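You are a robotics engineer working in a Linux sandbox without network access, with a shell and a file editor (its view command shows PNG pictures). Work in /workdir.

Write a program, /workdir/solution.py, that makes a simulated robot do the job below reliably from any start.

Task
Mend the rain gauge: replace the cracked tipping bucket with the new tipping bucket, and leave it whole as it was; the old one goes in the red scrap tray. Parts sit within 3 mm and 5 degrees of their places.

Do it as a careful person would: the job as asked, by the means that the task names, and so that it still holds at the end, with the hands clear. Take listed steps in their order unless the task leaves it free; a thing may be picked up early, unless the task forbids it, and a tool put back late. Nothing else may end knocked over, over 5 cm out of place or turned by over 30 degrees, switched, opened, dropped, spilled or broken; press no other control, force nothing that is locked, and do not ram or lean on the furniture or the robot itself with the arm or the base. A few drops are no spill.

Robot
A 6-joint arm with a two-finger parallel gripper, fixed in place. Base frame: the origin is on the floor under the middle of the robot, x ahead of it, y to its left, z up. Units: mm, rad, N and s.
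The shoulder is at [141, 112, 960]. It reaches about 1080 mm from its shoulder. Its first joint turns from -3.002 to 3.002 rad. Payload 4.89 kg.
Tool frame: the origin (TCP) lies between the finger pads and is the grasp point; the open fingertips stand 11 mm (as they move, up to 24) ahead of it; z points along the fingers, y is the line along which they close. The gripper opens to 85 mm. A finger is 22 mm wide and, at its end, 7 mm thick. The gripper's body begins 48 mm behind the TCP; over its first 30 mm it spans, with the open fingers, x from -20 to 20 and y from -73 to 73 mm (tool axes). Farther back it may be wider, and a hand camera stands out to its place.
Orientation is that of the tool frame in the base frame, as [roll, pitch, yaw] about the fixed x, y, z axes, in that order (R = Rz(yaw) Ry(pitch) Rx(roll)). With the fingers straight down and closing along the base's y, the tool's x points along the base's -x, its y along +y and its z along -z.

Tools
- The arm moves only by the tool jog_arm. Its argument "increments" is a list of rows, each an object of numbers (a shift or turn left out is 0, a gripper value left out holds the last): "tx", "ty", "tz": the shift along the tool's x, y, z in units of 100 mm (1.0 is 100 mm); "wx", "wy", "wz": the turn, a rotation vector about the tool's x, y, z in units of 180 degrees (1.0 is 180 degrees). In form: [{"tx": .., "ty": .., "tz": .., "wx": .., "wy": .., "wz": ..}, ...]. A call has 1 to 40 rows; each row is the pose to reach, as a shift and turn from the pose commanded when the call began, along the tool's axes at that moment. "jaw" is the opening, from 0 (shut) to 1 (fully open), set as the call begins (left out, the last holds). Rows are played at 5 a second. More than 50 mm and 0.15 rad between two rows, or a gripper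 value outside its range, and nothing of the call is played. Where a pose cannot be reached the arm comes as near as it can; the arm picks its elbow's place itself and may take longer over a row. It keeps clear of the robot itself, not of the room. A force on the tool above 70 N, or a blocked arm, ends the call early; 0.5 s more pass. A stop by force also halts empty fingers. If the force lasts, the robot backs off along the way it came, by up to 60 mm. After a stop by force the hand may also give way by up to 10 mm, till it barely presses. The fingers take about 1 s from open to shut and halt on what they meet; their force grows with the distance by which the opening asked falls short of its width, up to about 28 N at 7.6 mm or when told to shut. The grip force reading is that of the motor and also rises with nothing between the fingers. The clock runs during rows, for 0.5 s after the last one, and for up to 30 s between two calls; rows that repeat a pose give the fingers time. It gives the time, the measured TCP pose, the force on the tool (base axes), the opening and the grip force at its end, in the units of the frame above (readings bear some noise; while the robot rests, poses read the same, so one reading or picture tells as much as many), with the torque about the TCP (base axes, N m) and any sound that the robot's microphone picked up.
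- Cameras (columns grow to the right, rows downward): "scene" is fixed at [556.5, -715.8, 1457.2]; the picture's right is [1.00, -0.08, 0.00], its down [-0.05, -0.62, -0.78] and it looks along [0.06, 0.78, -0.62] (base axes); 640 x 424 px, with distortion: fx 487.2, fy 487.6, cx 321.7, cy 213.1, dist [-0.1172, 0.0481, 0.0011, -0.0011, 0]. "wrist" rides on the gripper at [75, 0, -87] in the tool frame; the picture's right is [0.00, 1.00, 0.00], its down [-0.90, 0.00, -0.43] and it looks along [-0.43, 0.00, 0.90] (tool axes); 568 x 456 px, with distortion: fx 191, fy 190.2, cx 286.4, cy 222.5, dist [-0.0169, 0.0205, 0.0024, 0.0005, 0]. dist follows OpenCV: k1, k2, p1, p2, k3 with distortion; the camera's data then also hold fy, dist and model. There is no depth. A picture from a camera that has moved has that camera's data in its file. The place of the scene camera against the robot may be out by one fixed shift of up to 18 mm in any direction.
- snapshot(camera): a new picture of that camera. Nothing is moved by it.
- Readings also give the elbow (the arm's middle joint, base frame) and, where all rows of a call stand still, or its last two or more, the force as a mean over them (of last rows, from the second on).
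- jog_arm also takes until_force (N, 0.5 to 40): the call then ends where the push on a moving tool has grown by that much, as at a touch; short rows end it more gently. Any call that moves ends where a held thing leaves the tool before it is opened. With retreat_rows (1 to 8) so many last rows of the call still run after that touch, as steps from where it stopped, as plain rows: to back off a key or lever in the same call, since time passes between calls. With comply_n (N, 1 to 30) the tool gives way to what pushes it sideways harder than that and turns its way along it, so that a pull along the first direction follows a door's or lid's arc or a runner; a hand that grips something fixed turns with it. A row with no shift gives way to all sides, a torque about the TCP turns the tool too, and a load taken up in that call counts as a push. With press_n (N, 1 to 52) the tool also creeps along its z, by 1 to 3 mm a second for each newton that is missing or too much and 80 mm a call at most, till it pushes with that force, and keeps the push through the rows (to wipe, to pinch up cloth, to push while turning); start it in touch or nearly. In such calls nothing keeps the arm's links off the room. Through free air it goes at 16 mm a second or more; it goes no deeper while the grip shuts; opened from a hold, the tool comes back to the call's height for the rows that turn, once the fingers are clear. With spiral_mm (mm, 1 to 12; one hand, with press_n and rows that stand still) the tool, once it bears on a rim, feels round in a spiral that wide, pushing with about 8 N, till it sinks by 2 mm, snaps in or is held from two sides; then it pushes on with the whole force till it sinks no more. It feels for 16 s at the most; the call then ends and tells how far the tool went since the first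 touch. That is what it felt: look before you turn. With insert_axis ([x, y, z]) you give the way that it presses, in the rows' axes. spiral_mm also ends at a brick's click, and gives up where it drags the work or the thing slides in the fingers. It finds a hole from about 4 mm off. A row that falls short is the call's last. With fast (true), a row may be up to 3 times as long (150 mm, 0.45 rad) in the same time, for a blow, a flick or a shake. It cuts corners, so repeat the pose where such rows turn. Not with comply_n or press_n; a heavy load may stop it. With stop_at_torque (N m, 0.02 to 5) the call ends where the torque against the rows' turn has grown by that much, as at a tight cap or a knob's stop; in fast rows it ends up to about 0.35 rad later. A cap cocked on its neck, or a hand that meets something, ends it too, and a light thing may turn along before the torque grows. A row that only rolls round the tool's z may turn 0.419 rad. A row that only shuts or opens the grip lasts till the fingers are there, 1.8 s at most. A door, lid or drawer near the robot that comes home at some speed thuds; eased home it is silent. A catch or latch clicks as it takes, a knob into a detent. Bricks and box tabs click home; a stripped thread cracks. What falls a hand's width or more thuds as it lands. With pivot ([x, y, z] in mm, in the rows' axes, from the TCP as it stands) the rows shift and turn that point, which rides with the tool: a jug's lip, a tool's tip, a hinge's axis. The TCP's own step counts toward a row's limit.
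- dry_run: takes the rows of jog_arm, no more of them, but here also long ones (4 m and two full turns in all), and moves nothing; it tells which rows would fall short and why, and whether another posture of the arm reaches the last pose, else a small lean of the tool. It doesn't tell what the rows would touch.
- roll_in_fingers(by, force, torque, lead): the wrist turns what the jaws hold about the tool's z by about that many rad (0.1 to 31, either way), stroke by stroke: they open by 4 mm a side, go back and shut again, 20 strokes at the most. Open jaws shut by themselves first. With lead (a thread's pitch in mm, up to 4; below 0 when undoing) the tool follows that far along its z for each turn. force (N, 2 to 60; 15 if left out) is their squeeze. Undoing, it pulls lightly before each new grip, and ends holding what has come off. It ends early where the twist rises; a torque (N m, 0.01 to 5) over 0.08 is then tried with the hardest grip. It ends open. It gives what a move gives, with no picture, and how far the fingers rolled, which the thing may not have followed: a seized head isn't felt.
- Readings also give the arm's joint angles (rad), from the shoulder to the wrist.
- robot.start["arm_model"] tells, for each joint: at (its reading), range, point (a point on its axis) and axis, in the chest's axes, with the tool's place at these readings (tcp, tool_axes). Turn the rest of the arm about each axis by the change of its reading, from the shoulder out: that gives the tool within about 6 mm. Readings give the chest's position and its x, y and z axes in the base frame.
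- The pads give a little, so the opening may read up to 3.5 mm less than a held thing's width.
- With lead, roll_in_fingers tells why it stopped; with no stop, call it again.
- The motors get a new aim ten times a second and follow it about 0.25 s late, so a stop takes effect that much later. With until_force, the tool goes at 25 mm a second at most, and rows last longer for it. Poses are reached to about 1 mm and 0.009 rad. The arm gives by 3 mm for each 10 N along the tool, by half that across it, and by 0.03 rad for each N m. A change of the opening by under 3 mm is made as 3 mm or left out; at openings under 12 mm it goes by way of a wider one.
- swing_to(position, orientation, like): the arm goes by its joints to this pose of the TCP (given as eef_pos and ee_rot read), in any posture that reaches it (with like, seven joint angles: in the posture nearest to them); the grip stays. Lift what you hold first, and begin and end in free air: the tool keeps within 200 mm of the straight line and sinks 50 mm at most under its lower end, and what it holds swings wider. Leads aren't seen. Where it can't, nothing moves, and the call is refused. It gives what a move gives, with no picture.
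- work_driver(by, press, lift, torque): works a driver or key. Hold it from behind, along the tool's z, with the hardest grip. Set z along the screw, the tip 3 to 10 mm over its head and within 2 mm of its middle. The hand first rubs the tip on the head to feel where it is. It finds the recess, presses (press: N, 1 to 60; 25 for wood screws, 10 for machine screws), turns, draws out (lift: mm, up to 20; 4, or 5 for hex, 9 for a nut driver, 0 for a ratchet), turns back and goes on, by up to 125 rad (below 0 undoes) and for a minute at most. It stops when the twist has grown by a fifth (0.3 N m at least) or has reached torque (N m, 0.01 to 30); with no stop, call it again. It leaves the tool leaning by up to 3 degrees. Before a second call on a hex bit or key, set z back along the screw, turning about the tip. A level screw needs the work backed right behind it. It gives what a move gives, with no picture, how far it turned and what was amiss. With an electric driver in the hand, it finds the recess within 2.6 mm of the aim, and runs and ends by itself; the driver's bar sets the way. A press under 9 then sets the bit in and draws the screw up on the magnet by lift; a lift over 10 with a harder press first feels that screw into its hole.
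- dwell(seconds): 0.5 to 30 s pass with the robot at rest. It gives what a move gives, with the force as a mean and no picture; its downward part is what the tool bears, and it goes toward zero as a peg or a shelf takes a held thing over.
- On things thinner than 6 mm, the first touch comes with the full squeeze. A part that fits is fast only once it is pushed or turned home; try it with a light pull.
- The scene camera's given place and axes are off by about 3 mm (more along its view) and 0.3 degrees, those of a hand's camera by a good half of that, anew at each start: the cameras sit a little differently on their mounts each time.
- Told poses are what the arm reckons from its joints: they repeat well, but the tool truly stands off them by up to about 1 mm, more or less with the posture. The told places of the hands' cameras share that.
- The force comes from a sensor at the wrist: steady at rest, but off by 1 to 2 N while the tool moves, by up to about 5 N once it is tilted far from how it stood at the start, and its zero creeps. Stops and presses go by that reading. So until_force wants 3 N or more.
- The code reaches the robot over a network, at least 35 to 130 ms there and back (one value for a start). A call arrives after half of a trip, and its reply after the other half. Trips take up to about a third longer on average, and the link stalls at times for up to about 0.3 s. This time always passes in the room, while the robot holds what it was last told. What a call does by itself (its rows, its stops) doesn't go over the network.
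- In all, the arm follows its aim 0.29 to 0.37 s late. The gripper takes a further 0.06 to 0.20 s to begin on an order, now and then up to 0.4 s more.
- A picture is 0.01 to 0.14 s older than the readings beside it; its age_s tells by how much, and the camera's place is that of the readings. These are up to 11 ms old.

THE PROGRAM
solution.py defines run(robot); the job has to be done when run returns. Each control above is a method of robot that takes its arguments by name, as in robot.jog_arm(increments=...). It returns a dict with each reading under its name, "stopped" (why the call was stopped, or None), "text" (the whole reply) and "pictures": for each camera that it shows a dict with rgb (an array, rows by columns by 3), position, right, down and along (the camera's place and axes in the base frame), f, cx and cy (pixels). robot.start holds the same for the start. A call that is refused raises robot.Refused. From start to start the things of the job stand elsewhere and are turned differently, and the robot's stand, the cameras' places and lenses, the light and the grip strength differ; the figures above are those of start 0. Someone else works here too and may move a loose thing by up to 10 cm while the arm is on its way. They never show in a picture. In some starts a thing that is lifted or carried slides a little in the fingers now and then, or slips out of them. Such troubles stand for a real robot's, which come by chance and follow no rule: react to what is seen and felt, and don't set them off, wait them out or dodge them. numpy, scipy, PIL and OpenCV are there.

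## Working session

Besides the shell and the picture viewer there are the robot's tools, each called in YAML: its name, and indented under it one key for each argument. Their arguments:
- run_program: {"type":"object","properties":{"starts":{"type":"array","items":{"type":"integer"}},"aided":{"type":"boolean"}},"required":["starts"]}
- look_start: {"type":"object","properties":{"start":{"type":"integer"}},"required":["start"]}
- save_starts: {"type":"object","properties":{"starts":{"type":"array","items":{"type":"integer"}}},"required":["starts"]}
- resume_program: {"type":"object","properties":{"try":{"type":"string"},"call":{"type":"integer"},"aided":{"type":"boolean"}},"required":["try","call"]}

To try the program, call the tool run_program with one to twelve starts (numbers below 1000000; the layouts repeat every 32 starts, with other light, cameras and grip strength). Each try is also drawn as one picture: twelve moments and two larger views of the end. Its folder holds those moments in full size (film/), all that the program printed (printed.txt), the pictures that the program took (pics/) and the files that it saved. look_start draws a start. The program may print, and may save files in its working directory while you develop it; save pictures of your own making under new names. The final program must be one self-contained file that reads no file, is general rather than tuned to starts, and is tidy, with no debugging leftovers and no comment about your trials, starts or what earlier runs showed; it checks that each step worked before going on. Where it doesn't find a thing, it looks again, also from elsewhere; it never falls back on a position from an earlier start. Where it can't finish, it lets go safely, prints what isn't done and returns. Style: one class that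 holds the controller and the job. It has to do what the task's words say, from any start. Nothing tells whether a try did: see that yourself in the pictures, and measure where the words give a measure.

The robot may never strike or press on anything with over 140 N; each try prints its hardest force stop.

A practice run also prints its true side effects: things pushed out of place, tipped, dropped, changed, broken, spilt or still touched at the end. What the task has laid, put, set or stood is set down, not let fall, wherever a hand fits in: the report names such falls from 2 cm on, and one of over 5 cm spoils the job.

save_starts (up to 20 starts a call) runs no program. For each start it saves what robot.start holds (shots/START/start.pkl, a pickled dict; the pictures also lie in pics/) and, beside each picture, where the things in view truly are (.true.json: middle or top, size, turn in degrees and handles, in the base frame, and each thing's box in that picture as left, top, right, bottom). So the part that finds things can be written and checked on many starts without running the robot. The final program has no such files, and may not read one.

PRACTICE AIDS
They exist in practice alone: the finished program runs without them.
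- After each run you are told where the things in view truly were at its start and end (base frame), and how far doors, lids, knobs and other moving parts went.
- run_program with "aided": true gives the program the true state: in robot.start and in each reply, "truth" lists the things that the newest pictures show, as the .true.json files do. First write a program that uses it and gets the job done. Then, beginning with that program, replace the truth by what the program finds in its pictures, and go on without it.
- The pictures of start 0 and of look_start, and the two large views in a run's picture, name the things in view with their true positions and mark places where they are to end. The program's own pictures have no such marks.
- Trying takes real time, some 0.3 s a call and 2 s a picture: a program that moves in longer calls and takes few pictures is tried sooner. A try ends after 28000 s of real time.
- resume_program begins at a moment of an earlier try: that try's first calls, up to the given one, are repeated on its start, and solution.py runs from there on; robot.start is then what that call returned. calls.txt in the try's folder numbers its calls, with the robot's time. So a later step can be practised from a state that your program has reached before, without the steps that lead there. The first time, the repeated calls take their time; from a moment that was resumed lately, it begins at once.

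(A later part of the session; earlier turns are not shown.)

```bash
cd /workdir; cat dev/job.py; cat dev/build.sh
```

```text
# ---------------------------------------------------------------- the robot at work

DOWN = frame(turn=(np.pi, 0, 0))    # the tool over a thing: fingers down, closing along its y
CRUISE_Z = BOARD_Z + 132            # here the empty hand passes over the whole gauge
WRIST = 242.0                       # from the wrist's centre to the TCP
SIDESTEP = 133.3                    # from the arm's plane to the wrist's centre
KNUCKLE = 100.0                     # from the forearm's end to the wrist's centre
ARM = 813.0                         # from the shoulder to the forearm's end, nearly stretched


class GaugeMender:
    """Controller and job. A step that does not work out raises RuntimeError and is done anew."""

    def __init__(self, robot):
        self.robot = robot
        self.read(robot.start)
        self.aim = self.tool            # the pose last commanded
        self.axis = np.array(robot.start['arm_model']['point'][0][:2])
        self.shoulder_z = robot.start['chest position'][2]
        self.lenses = []                # the wrist camera's told pose in the tool frame
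        self.mount = np.eye(4)          # its correction
        self.board = None
        self.places = {}                # where each thing was last seen
        self.blocked = []               # where something unseen was in the way
        self.part = None                # the part being worked on
        self.held = None                # the part that the fingers hold
        self.hold = None                # its pose in the tool frame
        self.span = 0.0                 # its width between the fingers
        self.misses = Counter()         # for each part, the grips that have failed in a row

    # ------------------------------------------------------------ moving

    def read(self, reply):
        self.reading = reply
        self.tool = frame(reply['eef_pos'], Rotation.from_euler('xyz', reply['ee_rot']).as_rotvec())

    def jog(self, poses, **options):
        """Play these tool poses as rows; tells whether a touch ended the call."""
        steps = [inv(self.aim) @ pose for pose in poses]
        rows = [np.r_[step[:3, 3] / 100, turn_of(step) / np.pi].tolist() for step in steps]
        rows = [dict(zip(('tx', 'ty', 'tz', 'wx', 'wy', 'wz'), row)) for row in rows]
        self.read(self.robot.jog_arm(increments=rows, **options))
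        stopped = self.reading['stopped'] or 'a pose is out of reach' * ('out of reach' in self.reading['text'])
        touched = 'as much as was asked' in stopped
        if touched:
            path = [self.aim] + poses
            between = [a @ frame(f * (inv(a) @ b)[:3, 3], f * turn_of(inv(a) @ b))
                       for a, b in zip(path, path[1:]) for f in np.linspace(0, 1, 20)]
            self.aim = min(between, key=lambda pose: np.dot(apart(pose, self.tool), (1, 50)))
        else:
            self.aim = self.tool if stopped else poses[-1]
        if self.held and (self.reading['width'] < self.span - 4 or 'left the tool' in stopped):
            raise RuntimeError(f'the {self.forget_load(BOARD_Z)} slipped out of the fingers')
        if stopped and not touched:
            raise RuntimeError(stopped)
        return touched

    def forget_load(self, z):
        """Take the held part as lying under the hand on a floor of this height; gives its name."""
        name, self.held = self.held, None
        self.places[name] = laid(self.tool @ self.hold, bulk(name), z)
        return name

    def pan(self, pose):
        """The first joint's angle for the tool at this pose."""
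        x, y = pose[:2, 3] - self.axis
        return np.arctan2(y, x) - np.arcsin(SIDESTEP / np.hypot(x, y))

    def roll(self, pose):
        """The last joint's angle for the tool at this pose."""
        return wrap(np.pi + self.pan(pose) - yaw_of(pose))

    def facing(self, pose):
        """This pose or its half-turned twin, whichever is easier on the wrist."""
        return min(pose, pose @ HALF_TURN, key=lambda twin: abs(self.roll(twin)))

    def reachable(self, pose):
        """This tool pose, leaned outward if the arm is too short for it."""
        outward = (pose[:2, 3] - self.axis) / norm(pose[:2, 3] - self.axis)
        for extra in np.radians(np.arange(36)):
            leaned = frame(turn=(outward[1] * extra, -outward[0] * extra, 0)) @ pose
            leaned[:3, 3] = pose[:3, 3]
            wrist = leaned @ frame((0, 0, -WRIST))
            wrist = inv(level(self.axis, self.shoulder_z, self.pan(wrist))) @ wrist
            lean = np.arctan2(wrist[0, 2], -wrist[2, 2])
            if np.hypot(wrist[0, 3] - KNUCKLE * np.cos(lean), wrist[2, 3] - KNUCKLE * np.sin(lean)) < ARM:
                return leaned
        raise RuntimeError('a place is out of reach')

    def move(self, goal, speed=200.0, **options):
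        """Go straight to a tool pose, the way round that the wrist allows; tells of a touch."""
        start, way = self.aim, goal[:3, 3] - self.aim[:3, 3]
        spin = self.pan(goal) - self.pan(start) - self.roll(goal) + self.roll(start)
        lean, tilt = lean_of(start[:3, 2]), lean_of(goal[:3, 2]) - lean_of(start[:3, 2])
        count = int(1.25 * max(5 * norm(way) / speed, (abs(spin) + norm(tilt)) / 0.13)) + 1
        shares = np.arange(1, count + 1) / count
        shares -= np.sin(2 * np.pi * shares) / (8 * np.pi)
        poses = [frame(start[:3, 3] + f * way, lean + f * tilt) @ frame(turn=(0, 0, yaw_of(start) + f * spin)) @ DOWN
                 for f in shares] + [goal]
        for first in range(0, len(poses), 40):
            if self.jog(poses[first:first + 40], **options):
                return True
        error = self.tool[:3, 3] - goal[:3, 3]
        if norm(way) > 20:
            self.aim = frame(error * (1 if norm(error) > 3 else 0.3)) @ goal
        return False

    def set_jaws(self, opening):
        self.jog([self.aim] * 2, jaw=min(opening / 85, 1))

    def at_height(self, pose, z):
        return raised(pose, z - pose[2, 3])

    def rise(self, z):
        """Lift the tool straight up to this height, unless it is there already."""
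        if self.aim[2, 3] < z - 2:
            self.move(self.reachable(self.at_height(self.aim, z)), 80 if self.held else 150)

    def descend(self, goal, speed=25.0):
        """Go down to a tool pose or to the first touch; tells how far above the pose it ended."""
        self.move(goal, speed, until_force=4)
        return self.tool[2, 3] - goal[2, 3]

    def gaps(self, points, name):
        """How far these points of the board's plane are from a thing."""
        axes = frame(turn=(0, 0, yaw_of(self.places[name])))[:2, :2]
        local, corners = points @ axes, apply(self.places[name], bulk(name))[:, :2] @ axes
        return norm(local - np.clip(local, corners.min(0), corners.max(0)), axis=-1)

    def safe_height(self, goal):
        """The height at which the hand and its load pass over everything on the way to a pose."""
        tops = {name: apply(pose, bulk(name))[:, 2].max() for name, pose in self.places.items() if name != self.held}
        if not self.held:
            return max(CRUISE_Z, max(tops.values(), default=0) + 35)
        ends = self.aim, self.reachable(self.at_height(goal, CRUISE_Z))
        load = np.concatenate([apply(pose @ self.hold, bulk(self.held)) - pose[:3, 3] for pose in ends])
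        hang, radius = -load[:, 2].min(), norm(load[:, :2], axis=1).max()
        z = BOARD_Z + 35 + hang
        for name, top in tops.items():
            gap = self.gaps(np.linspace(self.aim[:2, 3], goal[:2, 3], 30), name).min()
            if gap < radius + 30:
                z = max(z, top + 20 + hang)
            elif gap < 140:
                z = max(z, top + 10)
        return z

    def travel(self, goal, z=0.0):
        """Cross over to above a tool pose, at a safe height and at least at z."""
        here, there = (complex(*pose[:2, 3] - self.axis) for pose in (self.aim, goal))
        if abs(np.angle(there) - np.angle(here)) > 1.2:
            # A straight way would cut in too close to the robot.
            halfway = np.exp((np.log(here) + np.log(there)) / 2)
            self.travel(frame((*self.axis + (halfway.real, halfway.imag) - self.aim[:2, 3], 0)) @ self.aim, z)
        self.rise(self.safe_height(goal))
        if self.held:
            # A load that has slid down in the fingers would catch on what it has to pass over.
            self.check_hold()
            self.rise(self.safe_height(goal))
            z = max(z, self.aim[2, 3])
        z = max(z, self.safe_height(goal))
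        self.move(self.reachable(self.at_height(goal, z)), 90 if self.held else 200)

    def overlook(self, xy, yaw, z):
        """Bring the hand over a place to look at it, or as near as arm and wrist allow."""
        outward = xy - self.axis
        station = level(self.axis + outward * min(1, 900 / norm(outward)), 0, yaw)
        beyond = self.roll(station) - np.clip(self.roll(station), -2.8, 2.8)
        self.travel(station @ frame(turn=(0, 0, beyond)) @ DOWN, z)

    # ------------------------------------------------------------ seeing

    def look(self, name=None):
        """A wrist picture; the hand, its load and whatever may hide the named thing are masked."""
        view = make_view(self.robot.snapshot(camera='wrist')['pictures']['wrist'], self.mount)
        self.lenses.append(inv(self.tool) @ view.told)
        lens = np.mean(self.lenses, 0)
        view.tool = view.told @ inv(frame(lens[:3, 3], turn_of(lens)))
        view.hidden = paint(view, hand_solids(self.reading['width']), view.tool, 3)
        if self.held not in (None, name):
            view.hidden |= paint(view, [bulk(self.held)], view.tool @ self.hold, 3)
        for other, solids in ((COVER, [bulk(COVER)]), (CLIP, BRIDGE), (BASE, SLITS if name == NEW else [])):
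            if name not in (None, COVER, other, self.held) and other in self.places and other != self.held:
                view.hidden |= paint(view, solids, self.places[other], 2)
        return view

    def spot(self, view, name):
        """The pose of a thing that stands upright in a picture, or None."""
        thing, last = THINGS[name], self.places.get(name)
        if name in (COVER, BASE):
            yaws = yaw_of(last) + np.radians(np.arange(-45, 46, 3))
            guesses = [scan(view, name, last[2, 3], last[:2, 3], 130, yaws)[0]]
        else:
            heights = {BOARD_Z, BOARD_Z if last is None else last[2, 3]}
            turns = np.outer(np.radians(np.arange(0, 180, 6)), (0, 0, 1))
            matches = [match for patch in find_patches(view, thing, self.board) for z in heights
                       for match in match_patches([view], [patch], thing.shape, turns, z)[:1]]
            guesses = [pose for overlap, pose in sorted(matches, key=lambda match: -match[0]) if overlap > 0.6]
            if name == TRAY:
                return guesses[0] if guesses else None
        reaches = (1.5, 1.5, 1) if name == BASE else (6, 4, 3, 2, 1.5, 1.5)
        fits = [fit_shape([view], thing.shape, thing.colour, guess, (3, 3, 0, 0, 0, 0.1), reaches=reaches)
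                for guess in guesses[:4] + ([] if last is None else [last])]
        best = max(fits, key=lambda fit: fit.support, default=None)
        return best.pose if best and best.support > thing.proof else None

    def enter(self, name, pose):
        """Keep a thing's place, and its way round as long as the wrist can follow that."""
        pose = twin_near(pose, self.places[name]) if name in self.places else self.facing(pose)
        self.places[name] = pose if abs(self.roll(pose)) < (2.8 if name in (COVER, BASE) else 2) else pose @ HALF_TURN

    def note(self, name, view=None):
        """Enter the place of a thing if a picture shows it upright; tells whether it does."""
        pose = self.spot(view or self.look(name), name)
        if pose is not None:
            self.enter(name, pose)
        return pose is not None

    def guises(self, name, views):
        """Each shape by which a part may show itself; the views are masked to suit it."""
        yield THINGS[name]
        if name == COVER:
            for view in views:
                view.hidden |= paint(view, PLATE, self.places[BASE], 2)
            yield from FACES

    def shade(self, pose):
        """How bright, against its rim, the cover is inside where this pose puts its black funnel."""
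        yaw = yaw_of(self.aim) if pose[2, 2] > 0.7 else np.arctan2(pose[1, 2], pose[0, 2])
        self.overlook(apply(pose, (0, 0, 120))[:2], yaw, apply(pose, bulk(COVER))[:, 2].max() + 55)
        view = self.look()
        inside, with_rim = (view.rgb.mean(2)[paint(view, MOUTH, pose, grow) & ~view.hidden] for grow in (0, 4))
        return np.median(inside) / np.percentile(with_rim, 97)

    def examine(self, name, point):
        """Enter the pose of a part that lies anyhow near a point; tells whether it is there."""
        views, ahead = [], self.pan(frame(point)) + np.pi + np.random.uniform(-0.6, 0.6)
        for turn in (-2, 0, 2):
            self.overlook(point[:2], ahead + turn, max(CRUISE_Z, point[2] + 110))
            views.append(self.look(name))
        for guise in self.guises(name, views):
            pose = fit_freely(views, guise, self.board, point)
            if pose is None:
                continue
            if guise.colour == LIGHT:
                pose = twin_near(pose, self.places[name] @ inv(guise.lie)) @ guise.lie
            if name == COVER and self.shade(pose) > (0.37 if pose[2, 2] > 0.7 else self.shade(pose @ OVERTURNED)):
                pose = pose @ OVERTURNED
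            self.enter(name, self.seat(name) if alike(pose, self.seat(name), 5, 0.2) else pose)
            return True
        return False

    def search(self, name):
        """Look for a thing, upright or fallen: where it last was, then all over the board."""
        last = self.places.get(name, self.aim)
        stations = [self.board @ frame((along, 0, 0), (0, 0, np.pi / 2)) for along in (-260, 0, 260)]
        stations.sort(key=lambda station: apart(station, last)[0])
        stations = [station @ frame(turn=(0, 0, turn)) for turn in (0, np.pi / 2, -np.pi / 2) for station in stations]
        tried = []
        for station in [last] + stations:
            self.overlook(station[:2, 3], yaw_of(self.facing(station)), CRUISE_Z + 80)
            if not self.held:
                self.set_jaws(85)
            view = self.look(name)
            if name == TRAY:
                if self.note(name, view):
                    return
                continue
            for guise in self.guises(name, [view]):
                for _, point in likely_patches(view, guise, self.board, last[:3, 3]):
                    if all(norm(point[:2] - other[:2]) > 30 for other in tried):
                        tried.append(point)
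                        if self.examine(name, point):
                            return
            if name != COVER and self.note(name, view):
                return
        raise RuntimeError(f'the {name} is nowhere to be seen')
< truncated lines 279-363 >
..., thing.colour,
                        self.seat(name) @ hub, (1, 1, 3, 0.02, 0.1, 0.03))
        return fit.support > thing.proof and alike(fit.pose, self.seat(name) @ hub, 3, 0.3)

    def sight_base(self):
        """Check from beside the gauge, where the load hides nothing, that it stands as it did."""
        base = self.places[BASE]
        stations = [base @ frame((0, side, 0)) for side in (-110, 110)]
        for station in sorted(stations, key=lambda station: apart(station, self.aim)[0]):
            self.travel(station @ DOWN)
            if self.note(BASE):
                if alike(self.places[BASE], base, 1.2, 0.02):
                    self.places[BASE] = base
                return

    def check_hold(self):
        """Measure how the held part sits in the fingers, where it may have slid or swung."""
        if self.hold[2, 2] > -0.9:
            return
        view, thing = self.look(self.held), THINGS[self.held]
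        pinch = frame(apply(self.hold, (0, 0, 0.68 * thing.size[2]))) @ DOWN
        shape = [apply(inv(pinch) @ self.hold, solid) for solid in thing.shape]
        best = None
        for slide, swing in product((0, -4, -8, -12, -17, -23, 4), (0, 0.15, -0.15)):
            guess = view.tool @ pinch @ frame((0, 0, slide), (0, swing, 0))
            fit = fit_shape([view], shape, thing.colour, guess, (1, 0.4, 3, 0.002, 0.05, 0.004))
            if best is None or fit.support > max(best.support + 0.1, 0.8):
                best = fit
            if best.support > 0.85:
                break
        if best.support > 0.7:
            self.hold = inv(view.tool) @ best.pose @ inv(pinch) @ self.hold

    # ------------------------------------------------------------ handling

    def grip(self, name, width):
        """Shut the fingers on a part of this width and draw it up."""
        opening = self.reading['width']
        self.set_jaws(0)
        if abs(self.reading['width'] - width) > 3.5:
            self.set_jaws(opening)
            raise RuntimeError(f'the fingers missed the {name}')
        self.held, self.hold, self.span = name, inv(self.tool) @ self.places[name], self.reading['width']
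        self.misses[name] = 0
        self.move(raised(self.aim, 14), 20)

    def pick(self, name):
        """Take a part from wherever it is."""
        self.part = name
        thing, pose = THINGS[name], self.find(name)
        if abs(pose - self.seat(name))[2, 3] < 0.1 and not self.seated(name):
            # The whole gauge has been moved.
            self.enter(BASE, self.at_height(pose, BOARD_Z))
        self.misses[name] += 1
        self.set_jaws(thing.size[1] + 20)
        if self.descend(self.reachable(raised(pose, thing.grip) @ DOWN)) > 2.5:
            raise RuntimeError(f'the way to the {name} is blocked')
        if not self.note(name) or not alike(self.places[name], pose, 4, 0.1):
            raise RuntimeError(f'the {name} is no longer where it was')
        self.grip(name, thing.size[1])
        # The fingers have centred the part between them and squared it.
        self.hold = frame(self.hold[:3, 3] * (1, 0, 1), turn_of(self.hold @ DOWN) * (0, 1, 0)) @ DOWN

    def let_go(self, z):
        """Leave the held part on a floor of this height and draw the hand up."""
        self.forget_load(z)
        self.set_jaws(self.span + 10)
        self.move(raised(self.aim, 30), 60)
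        self.rise(self.safe_height(self.aim))
        self.move(self.reachable(level(self.aim[:2, 3], self.aim[2, 3], yaw_of(self.aim)) @ DOWN))
        self.set_jaws(85)

    def put_down(self, place, floor=BOARD_Z):
        """Set the held part down by touch, turned like this pose, on a floor of this height."""
        self.travel(place @ inv(self.hold))
        self.check_hold()
        goal = self.reachable(self.at_height(place, floor) @ inv(self.hold))
        goal = raised(goal, floor - apply(goal @ self.hold, bulk(self.held))[:, 2].min())
        if self.descend(raised(goal, 16)) > 2 or self.descend(raised(goal, -12), 10) > 26:
            self.blocked.append(place[:2, 3])
            self.rise(self.aim[2, 3] + 25)
            raise RuntimeError(f'something is in the way of the {self.held}')
        self.let_go(floor)

    def free_place(self, name, turning=False):
        """A clear place near the hand, with room for a part and the fingers or for turning it."""
        thing = THINGS[name]
        size = (240, 90) if turning else (max(thing.size[0], 30), thing.size[1] + 20)
        room = box(np.linspace(-0.5, 0.5, 11) * size[0], np.linspace(-0.5, 0.5, 5) * size[1], [0])
        centres = apply(self.board, box(np.arange(-360, 361, 15), np.arange(-135, 136, 15), [0]))
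        outward = centres[:, :2] - self.axis
        toll = norm(centres[:, :2] - self.aim[:2, 3], axis=1)
        toll += 1e4 * (abs(norm(outward, axis=1) - 640) > (200 if turning else 220))
        # The buckets are to be carried over bare board.
        for other in (NEW, TRAY):
            lane = np.linspace(self.places[BASE][:2, 3], self.places[other][:2, 3], 20)
            toll += 100 * (norm(centres[:, None, :2] - lane, axis=2).min(1) < 50 + size[0] / 2)
        for xy in self.blocked:
            toll += 1e3 * (norm(centres[:, :2] - xy, axis=1) < 80)
        choices = []
        for turn in np.radians(np.arange(-90, 90, 15)):
            yaw = yaw_of(self.aim) + turn
            points = centres[:, None] + apply(frame(turn=(0, 0, yaw)), room)
            gap = np.min([self.gaps(points[..., :2], other).min(1) for other in self.places if other != name], 0)
            margin = (BOARD_SIZE / 2 - abs(apply(inv(self.board), points)[..., :2])).min((1, 2))
            cost = toll + 30 * abs(turn) + 2e4 / (np.minimum(gap, 75) + 10)
            cost += 1e4 * (margin < (-20 if turning else 30))
            if turning:
                # A hand that tilts along the arm would bring the forearm down on the bench.
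                cost += 1e4 * (abs(outward @ (np.cos(yaw), np.sin(yaw))) > 0.45 * norm(outward, axis=1))
            choices.append((cost.min(), level(centres[cost.argmin()], BOARD_Z, yaw)))
        return self.facing(min(choices, key=lambda choice: choice[0])[1])

    def stand_up(self, name):
        """Fetch a fallen part to a clear place and set it upright there, by quarter turns."""
        place = None
        for _ in range(8):
            if self.stands(name) and self.misses[name] < 2:
                return
            # The fingers close along a level axis of the part, about which another axis is turned up.
            pose = max(self.places[name], self.places[name] @ HALF_TURN, key=lambda twin: twin[2, 0])
            pinches = [pinch for pinch in THINGS[name].pinches if abs(pose[2, pinch.across]) < 0.75
                       and pinch.tilts[0] <= np.arccos(np.clip(pose[2, 2], -1, 1)) <= pinch.tilts[1]]
            across, width, hub, back, _ = pinches[self.misses[name] % len(pinches)]
            hub, (x, y, z), up = apply(pose, hub), pose[:3, across], pose[:3, 0 if across == 2 else 2]
            axes = self.facing(level(hub, hub[2], np.arctan2(-x, y)) @ frame(turn=(np.arcsin(z), 0, 0)))
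            lean = np.arctan2(up @ axes[:3, 0], up @ axes[:3, 2])
            if place is not None and alike(self.at_height(axes, BOARD_Z), place, 50, 0.35) and abs(lean) > 0.8:
                # The hand tilts away from the camera's side to grip, and towards it to set down.
                axes, lean = axes @ HALF_TURN if lean > 0 else axes, -abs(lean)
                tilt, turn, place = -np.pi / 4, min(-lean, np.pi / 2), level(hub, BOARD_Z, yaw_of(axes))
            else:
                # It is laid flat at the clear place, unless it rests on its back.
                flat = np.pi / 2 * np.round(lean / (np.pi / 2)) if abs(lean) < 2.3 else lean
                tilt, turn, place = 0, flat - lean, None
            grasp = self.reachable(axes @ frame(turn=(0, tilt, 0)) @ DOWN)
            corners, fingers = apply(pose, bulk(name)), apply(grasp, np.concatenate(hand_solids(width)))
            back = max(back, ((hub - corners) @ grasp[:3, 2]).max() - 22,
                       (fingers[:, 2].min() - corners[:, 2].min() - 2) / grasp[2, 2])
            grasp = grasp @ frame((0, 0, -back))
            self.misses[name] += 1
            self.travel(grasp)
            self.set_jaws(width + 16)
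            if self.descend(grasp) > 1.5:
                self.move(raised(self.aim, 2), 20)
            self.grip(name, width)
            place = self.free_place(name, turning=True) if place is None else place
            self.put_down(place @ frame(turn=(0, turn, 0)) @ inv(axes) @ self.places[name])
            if name != COVER:
                self.search(name)
        raise RuntimeError(f'the {name} cannot be stood up')

    def align(self, pose):
        """Bring the held part to a pose more closely than a single move does."""
        goal = self.reachable(pose @ inv(self.hold))
        for _ in range(5):
            self.jog([raised(goal, 5) @ frame(turn=(0.02, 0.02, 0)), goal, goal], until_force=6)
            miss = (pose - self.tool @ self.hold)[:3, 3] * (1, 1, 0)
            if norm(miss) < 0.4:
                break
            if norm(miss) > 1:
                goal = frame(miss) @ goal
            else:
                # The first joint is too coarse for so small a step, so the wrist makes it.
                x, y, _ = miss @ goal[:3, :3] / (WRIST + self.hold[2, 3])
                goal = goal @ frame((0, 0, -WRIST), (-y, x, 0)) @ frame((0, 0, WRIST))

    def press_home(self, home_z, rest):
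        """Push the held part down in small steps until it snaps in; tells whether it did."""
        while 'snap' not in self.reading['text']:
            push = self.reading['contact_force'] - rest
            gap = self.tool[2, 3] - home_z
            if push[2] > (50 if gap < 3 else 12) or gap < -10:
                return False
            self.jog([frame((*push[:2] * 0.08, -2)) @ self.aim] * 3)
        return True

    def install(self):
        """Put the held part into its seat in the gauge."""
        name, thing = self.held, THINGS[self.held]
        self.sight_base()
        self.travel(self.seat(name) @ inv(self.hold))
        for offset in ((0, 0), (0, 0), (0, 1), (0, -1), (1.5, 0), (-1.5, 0)):
            self.check_hold()
            hover = raised(self.seat(name) @ frame((*offset, 0)), thing.hover)
            if self.descend(self.reachable(hover @ inv(self.hold))) > 2:
                self.move(raised(self.aim, 10), 40)
                continue
            self.check_hold()
            self.align(hover)
            rest = np.array(self.reading['contact_force'])
            home_z = (self.seat(name) @ inv(self.hold))[2, 3]
            gap = self.descend(self.at_height(self.aim, home_z), 10)
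            done = gap < 3.5 if name == NEW else self.press_home(home_z, rest)
            self.jog([frame(self.tool[:3, 3] - self.aim[:3, 3]) @ self.aim] * 2)
            if done:
                break
            self.move(self.at_height(self.aim, home_z + thing.hover + 5), 20)
        else:
            raise RuntimeError(f'the {name} does not go into its seat')
        self.let_go(self.seat(name)[2, 3])
        if not self.sits(name):
            raise RuntimeError(f'the {name} does not sit in its place')

    def recover(self):
        """Get the hand empty and clear, and the part it was working on standing."""
        if self.held:
            hanging = DOWN @ self.hold
            self.put_down(self.free_place(self.held) @ (hanging if hanging[2, 2] < 0.9 else np.eye(4)))
        self.set_jaws(max(self.reading['width'], self.span + 10))
        self.rise(CRUISE_Z)
        name = self.part
        if name:
            self.search(name)
            if name == OLD and self.scrapped():
                return
            if name != COVER and self.gaps(apply(self.places[name], centre_of(THINGS[name].shape))[:2], COVER) < 80:
                # The parked cover leaves the hand no room.
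                self.take_off(COVER)
            self.part = name
            self.stand_up(name)

    # ------------------------------------------------------------ the job

    def take_off(self, name):
        self.pick(name)
        self.put_down(self.free_place(name))
        self.find(name)

    def scrapped(self):
        """Whether the cracked bucket was last seen lying inside the tray."""
        corners = apply(inv(self.places[TRAY]) @ self.places[OLD], bulk(OLD))
        return (abs(corners.mean(0)[:2]) < np.array(THINGS[TRAY].size[:2]) / 2 - 8).all() and corners[:, 2].min() < 10

    def scrap_old(self):
        if not self.scrapped():
            self.pick(OLD)
            self.put_down(self.find(TRAY), BOARD_Z + 4)
            if not self.note(OLD):
                self.search(OLD)
        self.find(TRAY)
        if not self.scrapped():
            raise RuntimeError(f'the {OLD} is not in the tray')

    def put_in(self, *names):
        for name in names:
            # A clip that fell on the gauge may have knocked the bucket out again.
            if name == NEW and self.seated(NEW) and self.sits(NEW):
                continue
            if name == NEW and self.seated(CLIP):
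                self.take_off(CLIP)
            self.pick(name)
            self.install()

    def attempt(self, step, *arguments):
        """Do a step, again after any trouble; tells whether it was done."""
        for retry in range(7):
            try:
                if retry:
                    self.recover()
                step(*arguments)
                return True
            except Exception as trouble:
                print(f'Trouble: {trouble}.')
        return False

    def give_up(self):
        """Set down whatever the hand holds, right where it is, and draw the hand up."""
        if self.held:
            self.descend(self.at_height(self.aim, BOARD_Z))
            self.let_go(BOARD_Z)
        self.rise(CRUISE_Z)

    def run(self):
        steps = [('find the gauge and the kit', self.survey),
                 (f'take off the {COVER}', self.take_off, COVER),
                 (f'take off the {CLIP}', self.take_off, CLIP),
                 (f'put the {OLD} in the tray', self.scrap_old),
                 (f'put in the {NEW} and the {CLIP}', self.put_in, NEW, CLIP),
                 (f'put back the {COVER}', self.put_in, COVER)]
        while steps and self.attempt(*steps[0][1:]):
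            steps.pop(0)
        self.part = None
        if steps:
            if not self.attempt(self.recover):
                self.attempt(self.give_up)
            print('Not done: ' + '; '.join(step[0] for step in steps) + '.')
        else:
            self.attempt(self.rise, CRUISE_Z + 60)
            print('The rain gauge is mended.')


def run(robot):
    GaugeMender(robot).run()
cd /workdir; cat dev/vision.py dev/job.py $([ "$1" = final ] || echo dev/probe.py) $2 > solution.py; python3 -m py_compile solution.py && wc -l solution.py
```

```bash
cd /workdir; sed -n 275,368p dev/job.py; cat dev/probe.py; cat dev/exam.py
```

```text
                            return
            if name != COVER and self.note(name, view):
                return
        raise RuntimeError(f'the {name} is nowhere to be seen')

    def stands(self, name):
        """Whether a thing was last seen upright."""
        return self.places[name][2, 2] > 0.99999

    def find(self, name):
        """Bring the hand over a thing and measure its pose; a fallen part is stood up first."""
        for _ in range(5):
            self.stand_up(name)
            guess = self.places[name]
            self.travel(guess @ DOWN)
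            if not self.note(name):
                self.search(name)
            elif alike(self.places[name], guess, 12, 0.2):
                return self.places[name]
        raise RuntimeError(f'the {name} could not be pinned down')

    def wide_views(self):
        """The first scene picture, then more pictures with the arm swung round step by step."""
        yield make_view(self.robot.start['pictures']['scene']), self.axis + (250, 0), 1000
        for azimuth in np.linspace(1.5, -1.5, 5) * np.copysign(1, self.aim[1, 3]):
            outward = np.array([np.cos(azimuth), np.sin(azimuth)])
            self.travel(level(self.axis + 520 * outward, 0, azimuth + np.pi / 2) @ DOWN, CRUISE_Z + 180)
            yield self.look(), self.axis + 700 * outward, 400
            yield make_view(self.robot.snapshot(camera='scene')['pictures']['scene']), self.axis + (250, 0), 1000

    def survey(self):
        """Find the gauge, the board, the tray and the new bucket."""
        self.places.clear()
        z = BOARD_Z + THINGS[COVER].home
        for wide, around, half in self.wide_views():
            guess, score = scan(wide, COVER, z, around, half, np.radians(np.arange(0, 180, 4)))
            outward = guess[:2, 3] - self.axis
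            if score < 0.5 or not 400 < norm(outward) < 1000:
                continue
            self.places[COVER] = self.facing(guess)
            station = level(guess[:2, 3] - 170 * outward / norm(outward), 0, np.arctan2(*outward[::-1]) + np.pi)
            self.travel(station @ DOWN, CRUISE_Z + 150)
            overview = self.look()
            if self.note(COVER, overview):
                break
        else:
            raise RuntimeError('the gauge is nowhere to be seen')
        gauge = self.places[COVER][:2, 3]
        wide.camera = frame((*(gauge - guess[:2, 3]), 0)) @ wide.camera
        self.board = find_board([wide, overview], gauge)
        self.calibrate(overview)
        overview.hidden |= paint(overview, [bulk(COVER)], self.places[COVER], 2)
        for name in (TRAY, NEW):
            if not self.note(name, overview):
                self.search(name)

    def calibrate(self, overview):
        """Measure the gauge's pose and the camera's true mount from several views of the mouth."""
        views, cover = [overview], self.places[COVER]
        for turn in (np.copysign(np.pi / 2, self.roll(cover)), 0):
            self.travel(cover @ frame(turn=(0, 0, turn)) @ DOWN, CRUISE_Z + 10)
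            views.append(self.look())
        for close in (False, True):
            if close:
                self.descend(self.reachable(raised(cover, THINGS[COVER].grip + 10) @ DOWN))
                views.append(self.look())
            fit = fit_shape(views, MOUTH, DARK, cover, (5, 5, 0, 0, 0, 0.05), (2.5,) * 3 + (0.003,) * 3,
                            (8, 6, 4, 3, 2, 1.5, 1.5))
            if fit.support < 0.6:
                raise RuntimeError('the views of the gauge disagree')
            cover, self.mount = fit.pose, self.mount @ fit.mount
            for view in views:
                view.camera = view.told @ self.mount
        self.places[BASE] = self.at_height(cover, BOARD_Z)
        for name in (COVER, CLIP, OLD):
            self.places[name] = self.seat(name)

    def seat(self, name):
        return raised(self.places[BASE], THINGS[name].home)

    def seated(self, name):
        """Whether a part was last seen in its seat."""
        return alike(self.places[name], self.seat(name), 4, 0.1)

    def sits(self, name):
        """Whether a picture from above shows a part in its seat."""
        thing, hub = THINGS[name], frame((0, 0, THINGS[name].hub))
        self.travel(self.seat(name) @ DOWN)
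        fit = fit_shape([self.look(name)], [solid - hub[:3, 3] for solid in thing.shape], thing.colour,
                        self.seat(name) @ hub, (1, 1, 3, 0.02, 0.1, 0.03))
        return fit.support > thing.proof and alike(fit.pose, self.seat(name) @ hub, 3, 0.3)

    def sight_base(self):
        """Check from beside the gauge, where the load hides nothing, that it stands as it did."""


# ---- practice probe
import json, builtins, functools
_f=open('trace.txt','w'); _log=[]; _truth={}; _depth=[0]; _calls=[0]
np.set_printoptions(precision=2,suppress=True,linewidth=250)
def say(*a): _f.write('  '*_depth[0]+' '.join(map(str,a))+'\n'); _f.flush()
def print(*a): say('PRINT',*a); builtins.print(*a)
TN={BASE:'rain gauge base',COVER:'funnel cover',CLIP:'pivot clip',OLD:'cracked tipping bucket',NEW:'new tipping bucket',TRAY:'red scrap tray'}
def brief(x):
    if isinstance(x,np.ndarray) and x.shape==(4,4):
        return f"<{x[0,3]:.1f},{x[1,3]:.1f},{x[2,3]:.1f} y{np.degrees(yaw_of(x)):.1f} t{np.degrees(np.arccos(np.clip(abs(x[2,2]),0,1))):.1f}{'v' if x[2,2]<0 else ''}>"
    if isinstance(x,SimpleNamespace): return 'view' if hasattr(x,'rgb') else ''
    return f'{x:.1f}' if isinstance(x,float) else str(x)
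def tr(n):
    t=_truth.get(TN[n]); return f"TRUE {t['centre']} z{t['foot_top_z']} y{t['yaw']} t{t['tilt']}" if t else ''
def wrapm(name,after=None,enter=True):
    if not hasattr(GaugeMender,name): return
    fn=getattr(GaugeMender,name)
    @functools.wraps(fn)
    def w(self,*a,**k):
        if enter: say(name,*map(brief,a))
        _depth[0]+=enter
        try: r=fn(self,*a,**k)
        finally: _depth[0]-=enter
        if after: after(self,r,*a,**k)
        return r
    setattr(GaugeMender,name,w)
for n in 'survey search find pick let_go put_down install sight_base recover take_off scrap_old put_in align examine sits grip give_up'.split(): wrapm(n)
wrapm('calibrate',lambda s,r,*a: say('MOUNT',s.mount[:3,3],turn_of(s.mount)*1e3,brief(s.places[COVER]),tr(COVER),'board',brief(s.board)))
wrapm('spot',lambda s,r,v,n: say('SPOT',n,brief(r),tr(n)),False)
def _hold(s,r):
    p=s.tool@s.hold; say('HOLD',s.held,s.hold[:3,3],np.degrees(turn_of(s.hold@DOWN)),brief(p),tr(s.held))
wrapm('check_hold',_hold,False)
wrapm('press_home',lambda s,r,z,rest: say('PRESSED',s.held,r,f'gap {s.tool[2,3]-z:.1f}',s.reading['contact_force']-rest))
wrapm('descend',lambda s,r,*a,**k: say(f'GAP {r:.1f}',*(['foot',(inv(s.seat(s.held))@s.tool@s.hold)[:3,3]] if s.held else [])),False)
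wrapm('examine',lambda s,r,n,p: say('EXAMINED',n,r,brief(s.places.get(n)),tr(n)),False)
wrapm('shade',lambda s,r,P: say(f'SHADE {r:.2f}',brief(P),tr(COVER)),False)
wrapm('sits',lambda s,r,n: say('SITS',n,r,brief(s.seat(n)@frame((0,0,THINGS[n].hub))),tr(n)),False)
_fit=fit_shape
def fit_shape(*a,**k):
    r=_fit(*a,**k); say(f'  fit {r.support:.2f}',brief(r.pose)); return r
_jog=GaugeMender.jog
def jog(s,poses,**k):
    try: return _jog(s,poses,**k)
    finally:
        o=s.reading; extra=[l for l in o['text'].split('chest axes')[1].split('\n')[1:] if 'force on the tool changed' not in l and 'mean' not in l]
        say(f"#{_calls[0]} t={o['time_s']} {brief(s.tool)} e={s.tool[:3,3]-poses[-1][:3,3]} F={o['contact_force']} w={o['width']} g={o['grasp_force']}",'STOP' if o['stopped'] else '',extra or '')
GaugeMender.jog=jog
class Spy:
    def __init__(s,r): s.r=r; s.start=r.start; s.Refused=r.Refused; s.last=r.start
    def jog_arm(s,**k): _calls[0]+=1; s.last=s.r.jog_arm(**k); return s.last
    def snapshot(s,**k):
        _calls[0]+=1; o=s.r.snapshot(**k)
        for t in o.get('truth') or []: _truth[t['name']]=t
        _log.append(dict(tag=str(_calls[0]),cam=k['camera'],pos=s.last['eef_pos'],rot=s.last['ee_rot'],width=s.last['width'],truth=o.get('truth'))); json.dump(_log,open('log.json','w'))
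        say(f'#{_calls[0]} pic {len(_log)-1}'); return o
    def __getattr__(s,n): return getattr(s.r,n)
def run(robot):
    GaugeMender(Spy(robot)).run()
from off import *
import re
def cal(d):
    m=re.search(r'MOUNT \[(.*?)\] \[(.*?)\]',open(d+'/trace.txt').read()); return frame(np.array(m[1].split(),float),np.array(m[2].split(),float)/1e3)
def desc(P): return f"{P[:3,3]} yaw {np.degrees(yaw_of(P)):.1f} tilt {np.degrees(np.arccos(np.clip(P[2,2],-1,1))):.1f}"
def cases(d):
    log=load(d); M=cal(d); board=board_of(log); L=open(d+'/trace.txt').read().split('\n')
    for k,l in enumerate(L):
        m=re.match(r'\s*examine (\w+ \w+) \[(.*)\]',l)
        if not m: continue
        name=m[1]; pt=np.array(m[2].split(),float); idx=[]
        for l2 in L[k:]:
            if ' pic ' in l2: idx.append(int(l2.split()[-1]))
            if len(idx)==3: break
        if len(idx)<3: continue
        T=[log[i]['T'].get(TN[name]) for i in idx]; T=[t for t in T if t]
        if T: yield name,pt,idx,[view(log[i],M) for i in idx],T[0],board,[true(e,BASE) for e in log if TN[BASE] in e['T']][0]
```

```bash
cd /workdir; ls runs | tail -14; grep -v -E '  fit' runs/023_start70/trace.txt | head -150; cat dev/pf.sh
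```

```text
022_start60
022_start61
023_start62
023_start63
023_start64
023_start65
023_start66
023_start67
023_start68
023_start69
023_start70
023_start71
023_start72
023_start73
survey
  #1 t=17.1 <676.6,-316.2,1019.8 y153.1 t0.3v> e=[-0.14  0.2  -0.2 ] F=[0.4, -0.2, -0.1] w=85.2 g=0.1  
  #2 pic 0
  SPOT funnel cover <818.4,-398.8,754.4 y132.2 t0.0> TRUE [817.0, -400.0, 794.0] z[754.0, 834.0] y132.0 t0
  calibrate view
    #3 t=22.4 <818.3,-398.7,880.0 y-137.8 t0.2v> e=[-0.06  0.09  0.  ] F=[-0.2, 0.0, 0.4] w=85.2 g=0.0  
    #4 pic 1
    #5 t=26.6 <818.3,-398.9,880.2 y132.0 t0.1v> e=[-0.06 -0.11  0.2 ] F=[0.0, -0.6, 0.4] w=85.2 g=0.0  
    #6 pic 2
    #7 t=30.8 <817.4,-399.8,822.1 y132.0 t0.1v> e=[ 0.46  0.15 -0.3 ] F=[-0.6, -0.1, 0.1] w=85.2 g=0.1  
    GAP -0.3
    #8 pic 3
  MOUNT [-0.72 -0.79  0.96] [-1.51 -1.69  2.11] <817.0,-400.0,754.4 y132.2 t0.0> TRUE [817.0, -400.0, 794.0] z[754.0, 834.0] y132.0 t0 board <878.4,-446.8,738.0 y0.0 t0.0>
  SPOT scrap tray <615.4,-540.8,738.0 y0.0 t0.0> TRUE [615.0, -538.0, 753.0] z[738.0, 768.0] y180.0 t0
  SPOT new bucket <673.5,-436.3,738.0 y71.4 t0.0> TRUE [673.0, -437.0, 749.0] z[738.0, 761.0] y-109.0 t0
take_off funnel cover
  pick funnel cover
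    find funnel cover
      #9 t=32.8 <817.5,-399.4,870.5 y132.1 t0.1v> e=[0.42 0.5  0.5 ] F=[-0.6, -0.1, -0.1] w=85.2 g=0.0  
      #10 t=34.0 <817.0,-399.9,870.3 y132.0 t0.1v> e=[0.01 0.11 0.3 ] F=[0.0, 0.2, 0.0] w=85.2 g=0.1  
      #11 pic 4
      SPOT funnel cover <816.9,-400.1,754.4 y132.2 t0.0> TRUE [817.0, -400.0, 794.0] z[754.0, 834.0] y132.0 t0
    #12 t=36.0 <817.0,-399.9,870.2 y132.0 t0.1v> e=[0.01 0.11 0.2 ] F=[-0.4, 0.0, 0.2] w=74.4 g=0.1  
    #13 t=39.9 <816.5,-399.8,812.2 y132.0 t0.1v> e=[-0.41  0.28 -0.2 ] F=[-0.2, -0.3, 0.7] w=74.4 g=0.1  
    GAP -0.2
    #14 pic 5
    SPOT funnel cover <817.0,-400.2,754.4 y132.1 t0.0> TRUE [817.0, -400.0, 794.0] z[754.0, 834.0] y132.0 t0
    grip funnel cover 54
      #15 t=42.9 <816.5,-399.7,812.5 y132.0 t0.1v> e=[-0.29  0.3   0.16] F=[0.3, -0.6, 0.7] w=54.0 g=28.2  
      #16 t=44.8 <816.7,-399.8,825.9 y132.0 t0.1v> e=[-0.09  0.2  -0.44] F=[-0.1, -0.4, -1.3] w=54.0 g=27.6  ['heard: pop']
  put_down <563.4,-371.8,738.0 y87.2 t0.0>
    #17 t=47.0 <816.8,-399.9,879.7 y132.0 t0.1v> e=[ 0.01  0.1  -0.13] F=[-0.2, -0.1, -1.3] w=54.0 g=28.0  
    #18 pic 6
    HOLD funnel cover [-0.89  0.04 58.51] [ 0.01  0.03 -0.1 ] <817.5,-400.6,821.2 y132.1 t0.1> TRUE [818.0, -401.0, 861.0] z[821.0, 901.0] y132.0 t0
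    #19 t=51.9 <563.5,-371.2,880.4 y87.2 t0.1v> e=[ 0.1  -0.12  0.2 ] F=[0.1, -0.3, -0.9] w=54.0 g=27.6  
    #20 pic 7
    HOLD funnel cover [-0.93  0.03 58.58] [ 0.01  0.03 -0.13] <563.6,-372.1,821.8 y87.3 t0.1> TRUE [563.0, -372.0, 862.0] z[822.0, 902.0] y87.0 t0
    #21 t=56.4 <563.2,-371.1,812.9 y87.0 t0.1v> e=[-0.17 -0.28  0.32] F=[0.6, 0.0, -0.5] w=54.0 g=27.5  
    GAP 0.3 foot [191.02 169.31  -0.08]
    #22 t=59.6 <563.3,-371.2,796.3 y87.0 t0.1v> e=[-0.07 -0.38 11.72] F=[0.0, -0.2, 0.5] w=54.0 g=27.8 STOP 
    GAP 11.7 foot [190.88 169.48 -16.68]
    let_go 738.0
      #23 t=61.2 <563.3,-371.2,796.3 y87.0 t0.1v> e=[-0.05 -0.35  0.01] F=[-0.5, -0.3, 0.8] w=64.0 g=0.1  
      #24 t=62.9 <563.3,-371.2,826.5 y87.0 t0.1v> e=[-0.05 -0.35  0.21] F=[0.2, 0.2, -0.3] w=64.0 g=0.0  
      #25 t=64.3 <563.1,-371.1,870.1 y87.0 t0.1v> e=[-0.23 -0.14  0.1 ] F=[0.0, -0.2, -0.4] w=64.0 g=0.1  
      #26 t=65.4 <563.1,-371.1,870.0 y87.0 t0.1v> e=[-0.16 -0.1  -0.03] F=[0.0, -0.2, -0.1] w=64.0 g=0.0  
      #27 t=67.0 <563.1,-371.1,870.0 y87.0 t0.1v> e=[-0.16 -0.1  -0.03] F=[0.1, -0.3, 0.0] w=85.2 g=0.1  
  find funnel cover
    #28 t=68.1 <563.3,-372.5,870.0 y87.0 t0.1v> e=[ 0.02 -0.31  0.  ] F=[-0.2, 0.1, -0.3] w=85.2 g=0.0  
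    #29 pic 8
    SPOT funnel cover <563.2,-371.7,738.0 y87.1 t0.0> TRUE [563.0, -372.0, 778.0] z[738.0, 818.0] y87.0 t0
take_off pivot clip
  pick pivot clip
    find pivot clip
      #30 t=71.2 <817.0,-400.0,870.0 y132.1 t0.1v> e=[0.01 0.01 0.  ] F=[-0.4, -0.1, -0.2] w=85.2 g=0.0  
      #31 pic 9
      SPOT pivot clip <817.4,-400.2,760.0 y132.4 t0.0> TRUE [817.0, -400.0, 781.0] z[760.0, 802.0] y132.0 t0
    #32 t=73.1 <817.0,-400.0,870.0 y132.0 t0.1v> e=[0.01 0.01 0.  ] F=[-0.2, -0.4, -0.5] w=66.0 g=0.0  
    #33 t=78.1 <817.1,-400.2,791.6 y132.5 t0.1v> e=[-0.26 -0.   -0.4 ] F=[-0.1, -0.2, 0.4] w=66.0 g=0.0  
    GAP -0.4
    #34 pic 10
    SPOT pivot clip <817.0,-400.3,760.0 y131.8 t0.0> TRUE [817.0, -400.0, 781.0] z[760.0, 802.0] y132.0 t0
    grip pivot clip 46
      #35 t=80.2 <817.2,-400.2,791.7 y132.5 t0.1v> e=[-0.08 -0.   -0.18] F=[0.1, -0.3, 0.7] w=46.0 g=27.3  
      #36 t=82.2 <817.0,-400.1,805.6 y132.5 t0.1v> e=[-0.28  0.1  -0.28] F=[-0.2, 0.1, -0.2] w=46.0 g=27.6  ['heard: pop']
  put_down <668.4,-326.8,738.0 y117.4 t0.0>
    #37 t=83.9 <817.2,-400.2,842.8 y132.5 t0.1v> e=[-0.08 -0.    0.1 ] F=[-0.5, -0.1, -0.2] w=46.0 g=27.5  
    #38 pic 11
    HOLD pivot clip [-0.21 -0.01 31.76] [-0.01  0.01  0.03] <817.3,-400.4,811.0 y132.5 t0.1> TRUE [817.0, -400.0, 832.0] z[811.0, 853.0] y132.0 t0
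    #39 t=87.4 <668.5,-326.9,842.2 y117.5 t0.0v> e=[ 0.1  -0.05 -0.56] F=[0.4, 0.1, -0.2] w=46.0 g=27.4  
    #40 pic 12
    HOLD pivot clip [-0.31  0.04 31.78] [-0.01 -0.12  0.06] <668.7,-327.2,810.4 y117.5 t0.1> TRUE [669.0, -327.0, 832.0] z[811.0, 853.0] y117.0 t0
    #41 t=91.4 <668.1,-326.2,785.9 y117.6 t0.0v> e=[-0.12  0.38  0.12] F=[-0.2, -0.6, 0.6] w=46.0 g=27.2  
    GAP 0.1 foot [154.33  60.86  -5.88]
    #42 t=94.6 <668.4,-326.3,769.6 y117.6 t0.0v> e=[ 0.18  0.28 11.82] F=[-0.3, -0.2, 1.0] w=46.0 g=27.1 STOP 
    GAP 11.8 foot [154.05  60.71 -22.18]
    let_go 738.0
      #43 t=96.3 <668.4,-326.3,769.6 y117.6 t0.0v> e=[0.2  0.24 0.04] F=[-0.7, -0.7, -0.1] w=56.0 g=0.2  
      #44 t=98.0 <668.2,-326.1,799.0 y117.6 t0.0v> e=[-0.    0.44 -0.56] F=[0.0, 0.1, -0.1] w=56.0 g=0.1  
      #45 t=99.5 <668.1,-325.9,870.4 y117.6 t0.0v> e=[-0.1  0.5  0.4] F=[-0.2, -0.2, -0.8] w=56.0 g=0.1  
      #46 t=100.7 <668.2,-326.0,870.2 y117.6 t0.0v> e=[0.03 0.25 0.08] F=[-0.5, -0.3, -0.3] w=56.0 g=0.1  
      #47 t=102.2 <668.9,-326.4,870.1 y117.6 t0.0v> e=[ 0.73 -0.15 -0.02] F=[-0.4, -0.2, -0.4] w=85.2 g=0.0  
  find pivot clip
    #48 t=103.3 <668.9,-326.4,870.1 y117.6 t0.0v> e=[0.33 0.12 0.1 ] F=[0.1, -0.5, -0.3] w=85.2 g=0.1  
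    #49 pic 13
    SPOT pivot clip <668.5,-326.3,738.0 y117.3 t0.0> TRUE [669.0, -326.0, 759.0] z[738.0, 780.0] y117.0 t0
scrap_old
  pick cracked bucket
    find cracked bucket
      #50 t=105.8 <817.2,-399.9,869.9 y132.3 t0.3v> e=[ 0.21  0.11 -0.1 ] F=[0.3, -0.2, 0.0] w=85.2 g=0.0  
      #51 pic 14
      SPOT cracked bucket <817.7,-400.1,768.0 y132.3 t0.0> TRUE [817.0, -400.0, 779.0] z[768.0, 791.0] y132.0 t0
    #52 t=107.8 <817.2,-400.0,870.1 y132.3 t0.2v> e=[ 0.15 -0.02  0.13] F=[0.2, 0.1, -0.1] w=44.0 g=0.1  
    #53 t=112.2 <817.4,-400.0,803.0 y132.3 t0.2v> e=[-0.27  0.11 -0.5 ] F=[-0.3, 0.0, 0.7] w=44.0 g=0.0  
    GAP -0.5
    #54 pic 15
    SPOT cracked bucket <817.0,-400.1,768.0 y132.0 t0.0> TRUE [817.0, -400.0, 779.0] z[768.0, 791.0] y132.0 t0
    grip cracked bucket 24
      #55 t=114.2 <817.4,-400.0,803.2 y132.3 t0.2v> e=[-0.19  0.08 -0.15] F=[-0.4, -0.1, 0.5] w=24.0 g=27.9  
      #56 t=116.2 <817.4,-400.0,817.5 y132.3 t0.2v> e=[-0.19  0.08  0.15] F=[-0.6, -0.6, -0.7] w=24.0 g=27.7  
  find scrap tray
    #57 t=117.5 <817.5,-400.2,831.1 y132.3 t0.2v> e=[-0.09 -0.12 -0.17] F=[-0.2, -0.3, -0.2] w=24.0 g=27.5  
    #58 pic 16
    HOLD cracked bucket [ 0.27  0.01 34.77] [-0.    0.46  0.  ] <817.4,-399.9,796.3 y132.3 t0.6> TRUE [818.0, -400.0, 807.0] z[795.0, 819.0] y132.0 t0
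    #59 t=122.1 <615.2,-540.8,831.4 y179.8 t0.2v> e=[-0.18  0.03  0.13] F=[0.0, -0.1, -0.2] w=24.0 g=28.0  
    #60 pic 17
    SPOT scrap tray <615.8,-537.7,738.0 y0.0 t0.0> TRUE [615.0, -538.0, 753.0] z[738.0, 768.0] y180.0 t0
  put_down <615.8,-537.7,738.0 y180.0 t0.0> 742.0
    #61 pic 18
    HOLD cracked bucket [ 0.47 -0.01 34.68] [ 0.    0.52 -0.01] <614.8,-540.8,796.7 y179.8 t0.4> TRUE [616.0, -541.0, 807.0] z[796.0, 819.0] y180.0 t0
    #62 t=123.6 <616.1,-538.1,831.4 y179.8 t0.2v> e=[ 0.36 -0.4   0.09] F=[-0.1, -0.4, 0.1] w=24.0 g=27.4  
    #63 pic 19
    HOLD cracked bucket [ 0.63  0.02 34.36] [ 0.    0.7  -0.01] <615.6,-538.1,797.0 y179.8 t0.5> TRUE [616.0, -538.0, 807.0] z[796.0, 819.0] y180.0 t0
    #64 t=126.6 <616.1,-538.2,792.7 y-179.8 t0.6v> e=[ 0.14 -0.48  0.34] F=[-0.1, -0.5, 0.3] w=24.0 g=28.1  
    GAP 0.3 foot [ 32.6  241.86  -9.66]
    #65 t=129.7 <616.3,-537.9,777.9 y-179.8 t0.6v> e=[ 0.34 -0.18 13.54] F=[-0.5, -0.4, 1.1] w=24.0 g=27.8 STOP 
    GAP 13.5 foot [ 32.69 241.51 -24.46]
    let_go 742.0
      #66 t=131.1 <616.3,-537.9,777.8 y-179.8 t0.6v> e=[ 0.32 -0.11 -0.1 ] F=[-0.8, -0.4, 0.1] w=34.0 g=0.0  
      #67 t=132.8 <616.4,-537.8,807.7 y-179.8 t0.6v> e=[ 0.42 -0.01 -0.2 ] F=[-0.1, -0.6, -0.3] w=34.0 g=0.0  
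      #68 t=134.4 <616.4,-537.8,870.1 y-179.8 t0.6v> e=[ 0.29 -0.01  0.1 ] F=[-0.9, -0.1, -0.4] w=34.0 g=0.0  
      #69 t=135.5 <616.6,-537.8,870.1 y-179.8 t0.1v> e=[ 0.4  -0.01  0.07] F=[-0.4, -0.6, -0.5] w=34.0 g=0.2  
      #70 t=137.4 <616.6,-537.8,870.1 y-179.8 t0.1v> e=[ 0.4  -0.01  0.07] F=[-0.6, -0.6, -0.5] w=85.2 g=0.0  
  #71 pic 20
  SPOT cracked bucket <618.0,-537.2,738.0 y0.2 t0.0> TRUE [617.0, -538.0, 753.0] z[742.0, 765.0] y-180.0 t0
  find scrap tray
    #72 t=138.9 <616.6,-537.8,870.0 y-179.8 t0.1v> e=[ 0.85 -0.1   0.  ] F=[-0.6, -0.4, -0.8] w=85.2 g=0.0  
    #73 pic 21
    SPOT scrap tray <615.1,-537.3,738.0 y0.0 t0.0> TRUE [615.0, -538.0, 753.0] z[738.0, 768.0] y-180.0 t0
put_in new bucket pivot clip
  pick new bucket
    find new bucket
      #74 t=143.9 <674.0,-435.9,870.3 y71.4 t0.3v> e=[0.5  0.45 0.3 ] F=[-0.6, -0.9, 0.0] w=85.2 g=0.1  
      #75 pic 22
      SPOT new bucket <672.9,-437.1,738.0 y71.1 t0.0> TRUE [673.0, -437.0, 749.0] z[738.0, 761.0] y-109.0 t0
    #76 t=146.1 <674.0,-436.0,870.3 y71.5 t0.3v> e=[0.35 0.21 0.21] F=[-0.5, -0.7, -0.1] w=44.4 g=0.1  
    #77 t=152.0 <673.1,-437.4,773.3 y71.5 t0.3v> e=[ 0.18 -0.29 -0.2 ] F=[-0.2, -0.4, 0.8] w=44.4 g=0.1  
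    GAP -0.2
    #78 pic 23
    SPOT new bucket <642.2,-502.9,738.0 y-0.4 t0.0> TRUE [673.0, -437.0, 749.0] z[738.0, 761.0] y-109.0 t0
PRINT Trouble: the new bucket is no longer where it was.
recover
  #79 t=154.0 <673.1,-437.4,773.4 y71.5 t0.3v> e=[ 0.13 -0.2  -0.04] F=[-0.6, -0.1, 0.6] w=44.4 g=0.0  
  #80 t=155.9 <672.8,-437.4,870.3 y71.0 t0.3v> e=[-0.17 -0.2   0.3 ] F=[-0.3, -0.6, -0.4] w=44.4 g=0.1  
  search new bucket
    #81 t=160.7 <642.4,-503.1,949.8 y179.9 t0.1v> e=[ 0.22 -0.16 -0.2 ] F=[-0.3, -0.2, -0.1] w=44.4 g=0.1  
    #82 t=162.4 <642.5,-503.1,949.8 y179.9 t0.1v> e=[ 0.26 -0.11 -0.14] F=[-0.4, -0.1, 0.2] w=85.2 g=0.0  
    #83 pic 24
    examine new bucket [ 668.15 -439.72  750.7 ]
      #84 t=168.4 <668.3,-439.6,869.9 y42.3 t0.2v> e=[ 0.15  0.12 -0.1 ] F=[-0.1, -0.8, 0.2] w=85.2 g=0.0  
# usage: pf.sh run idx... -> file names of logged pictures
d=runs/$1; shift; for i in "$@"; do ls $d/pics/*.png | sed -n "$((i+3))p"; done
```

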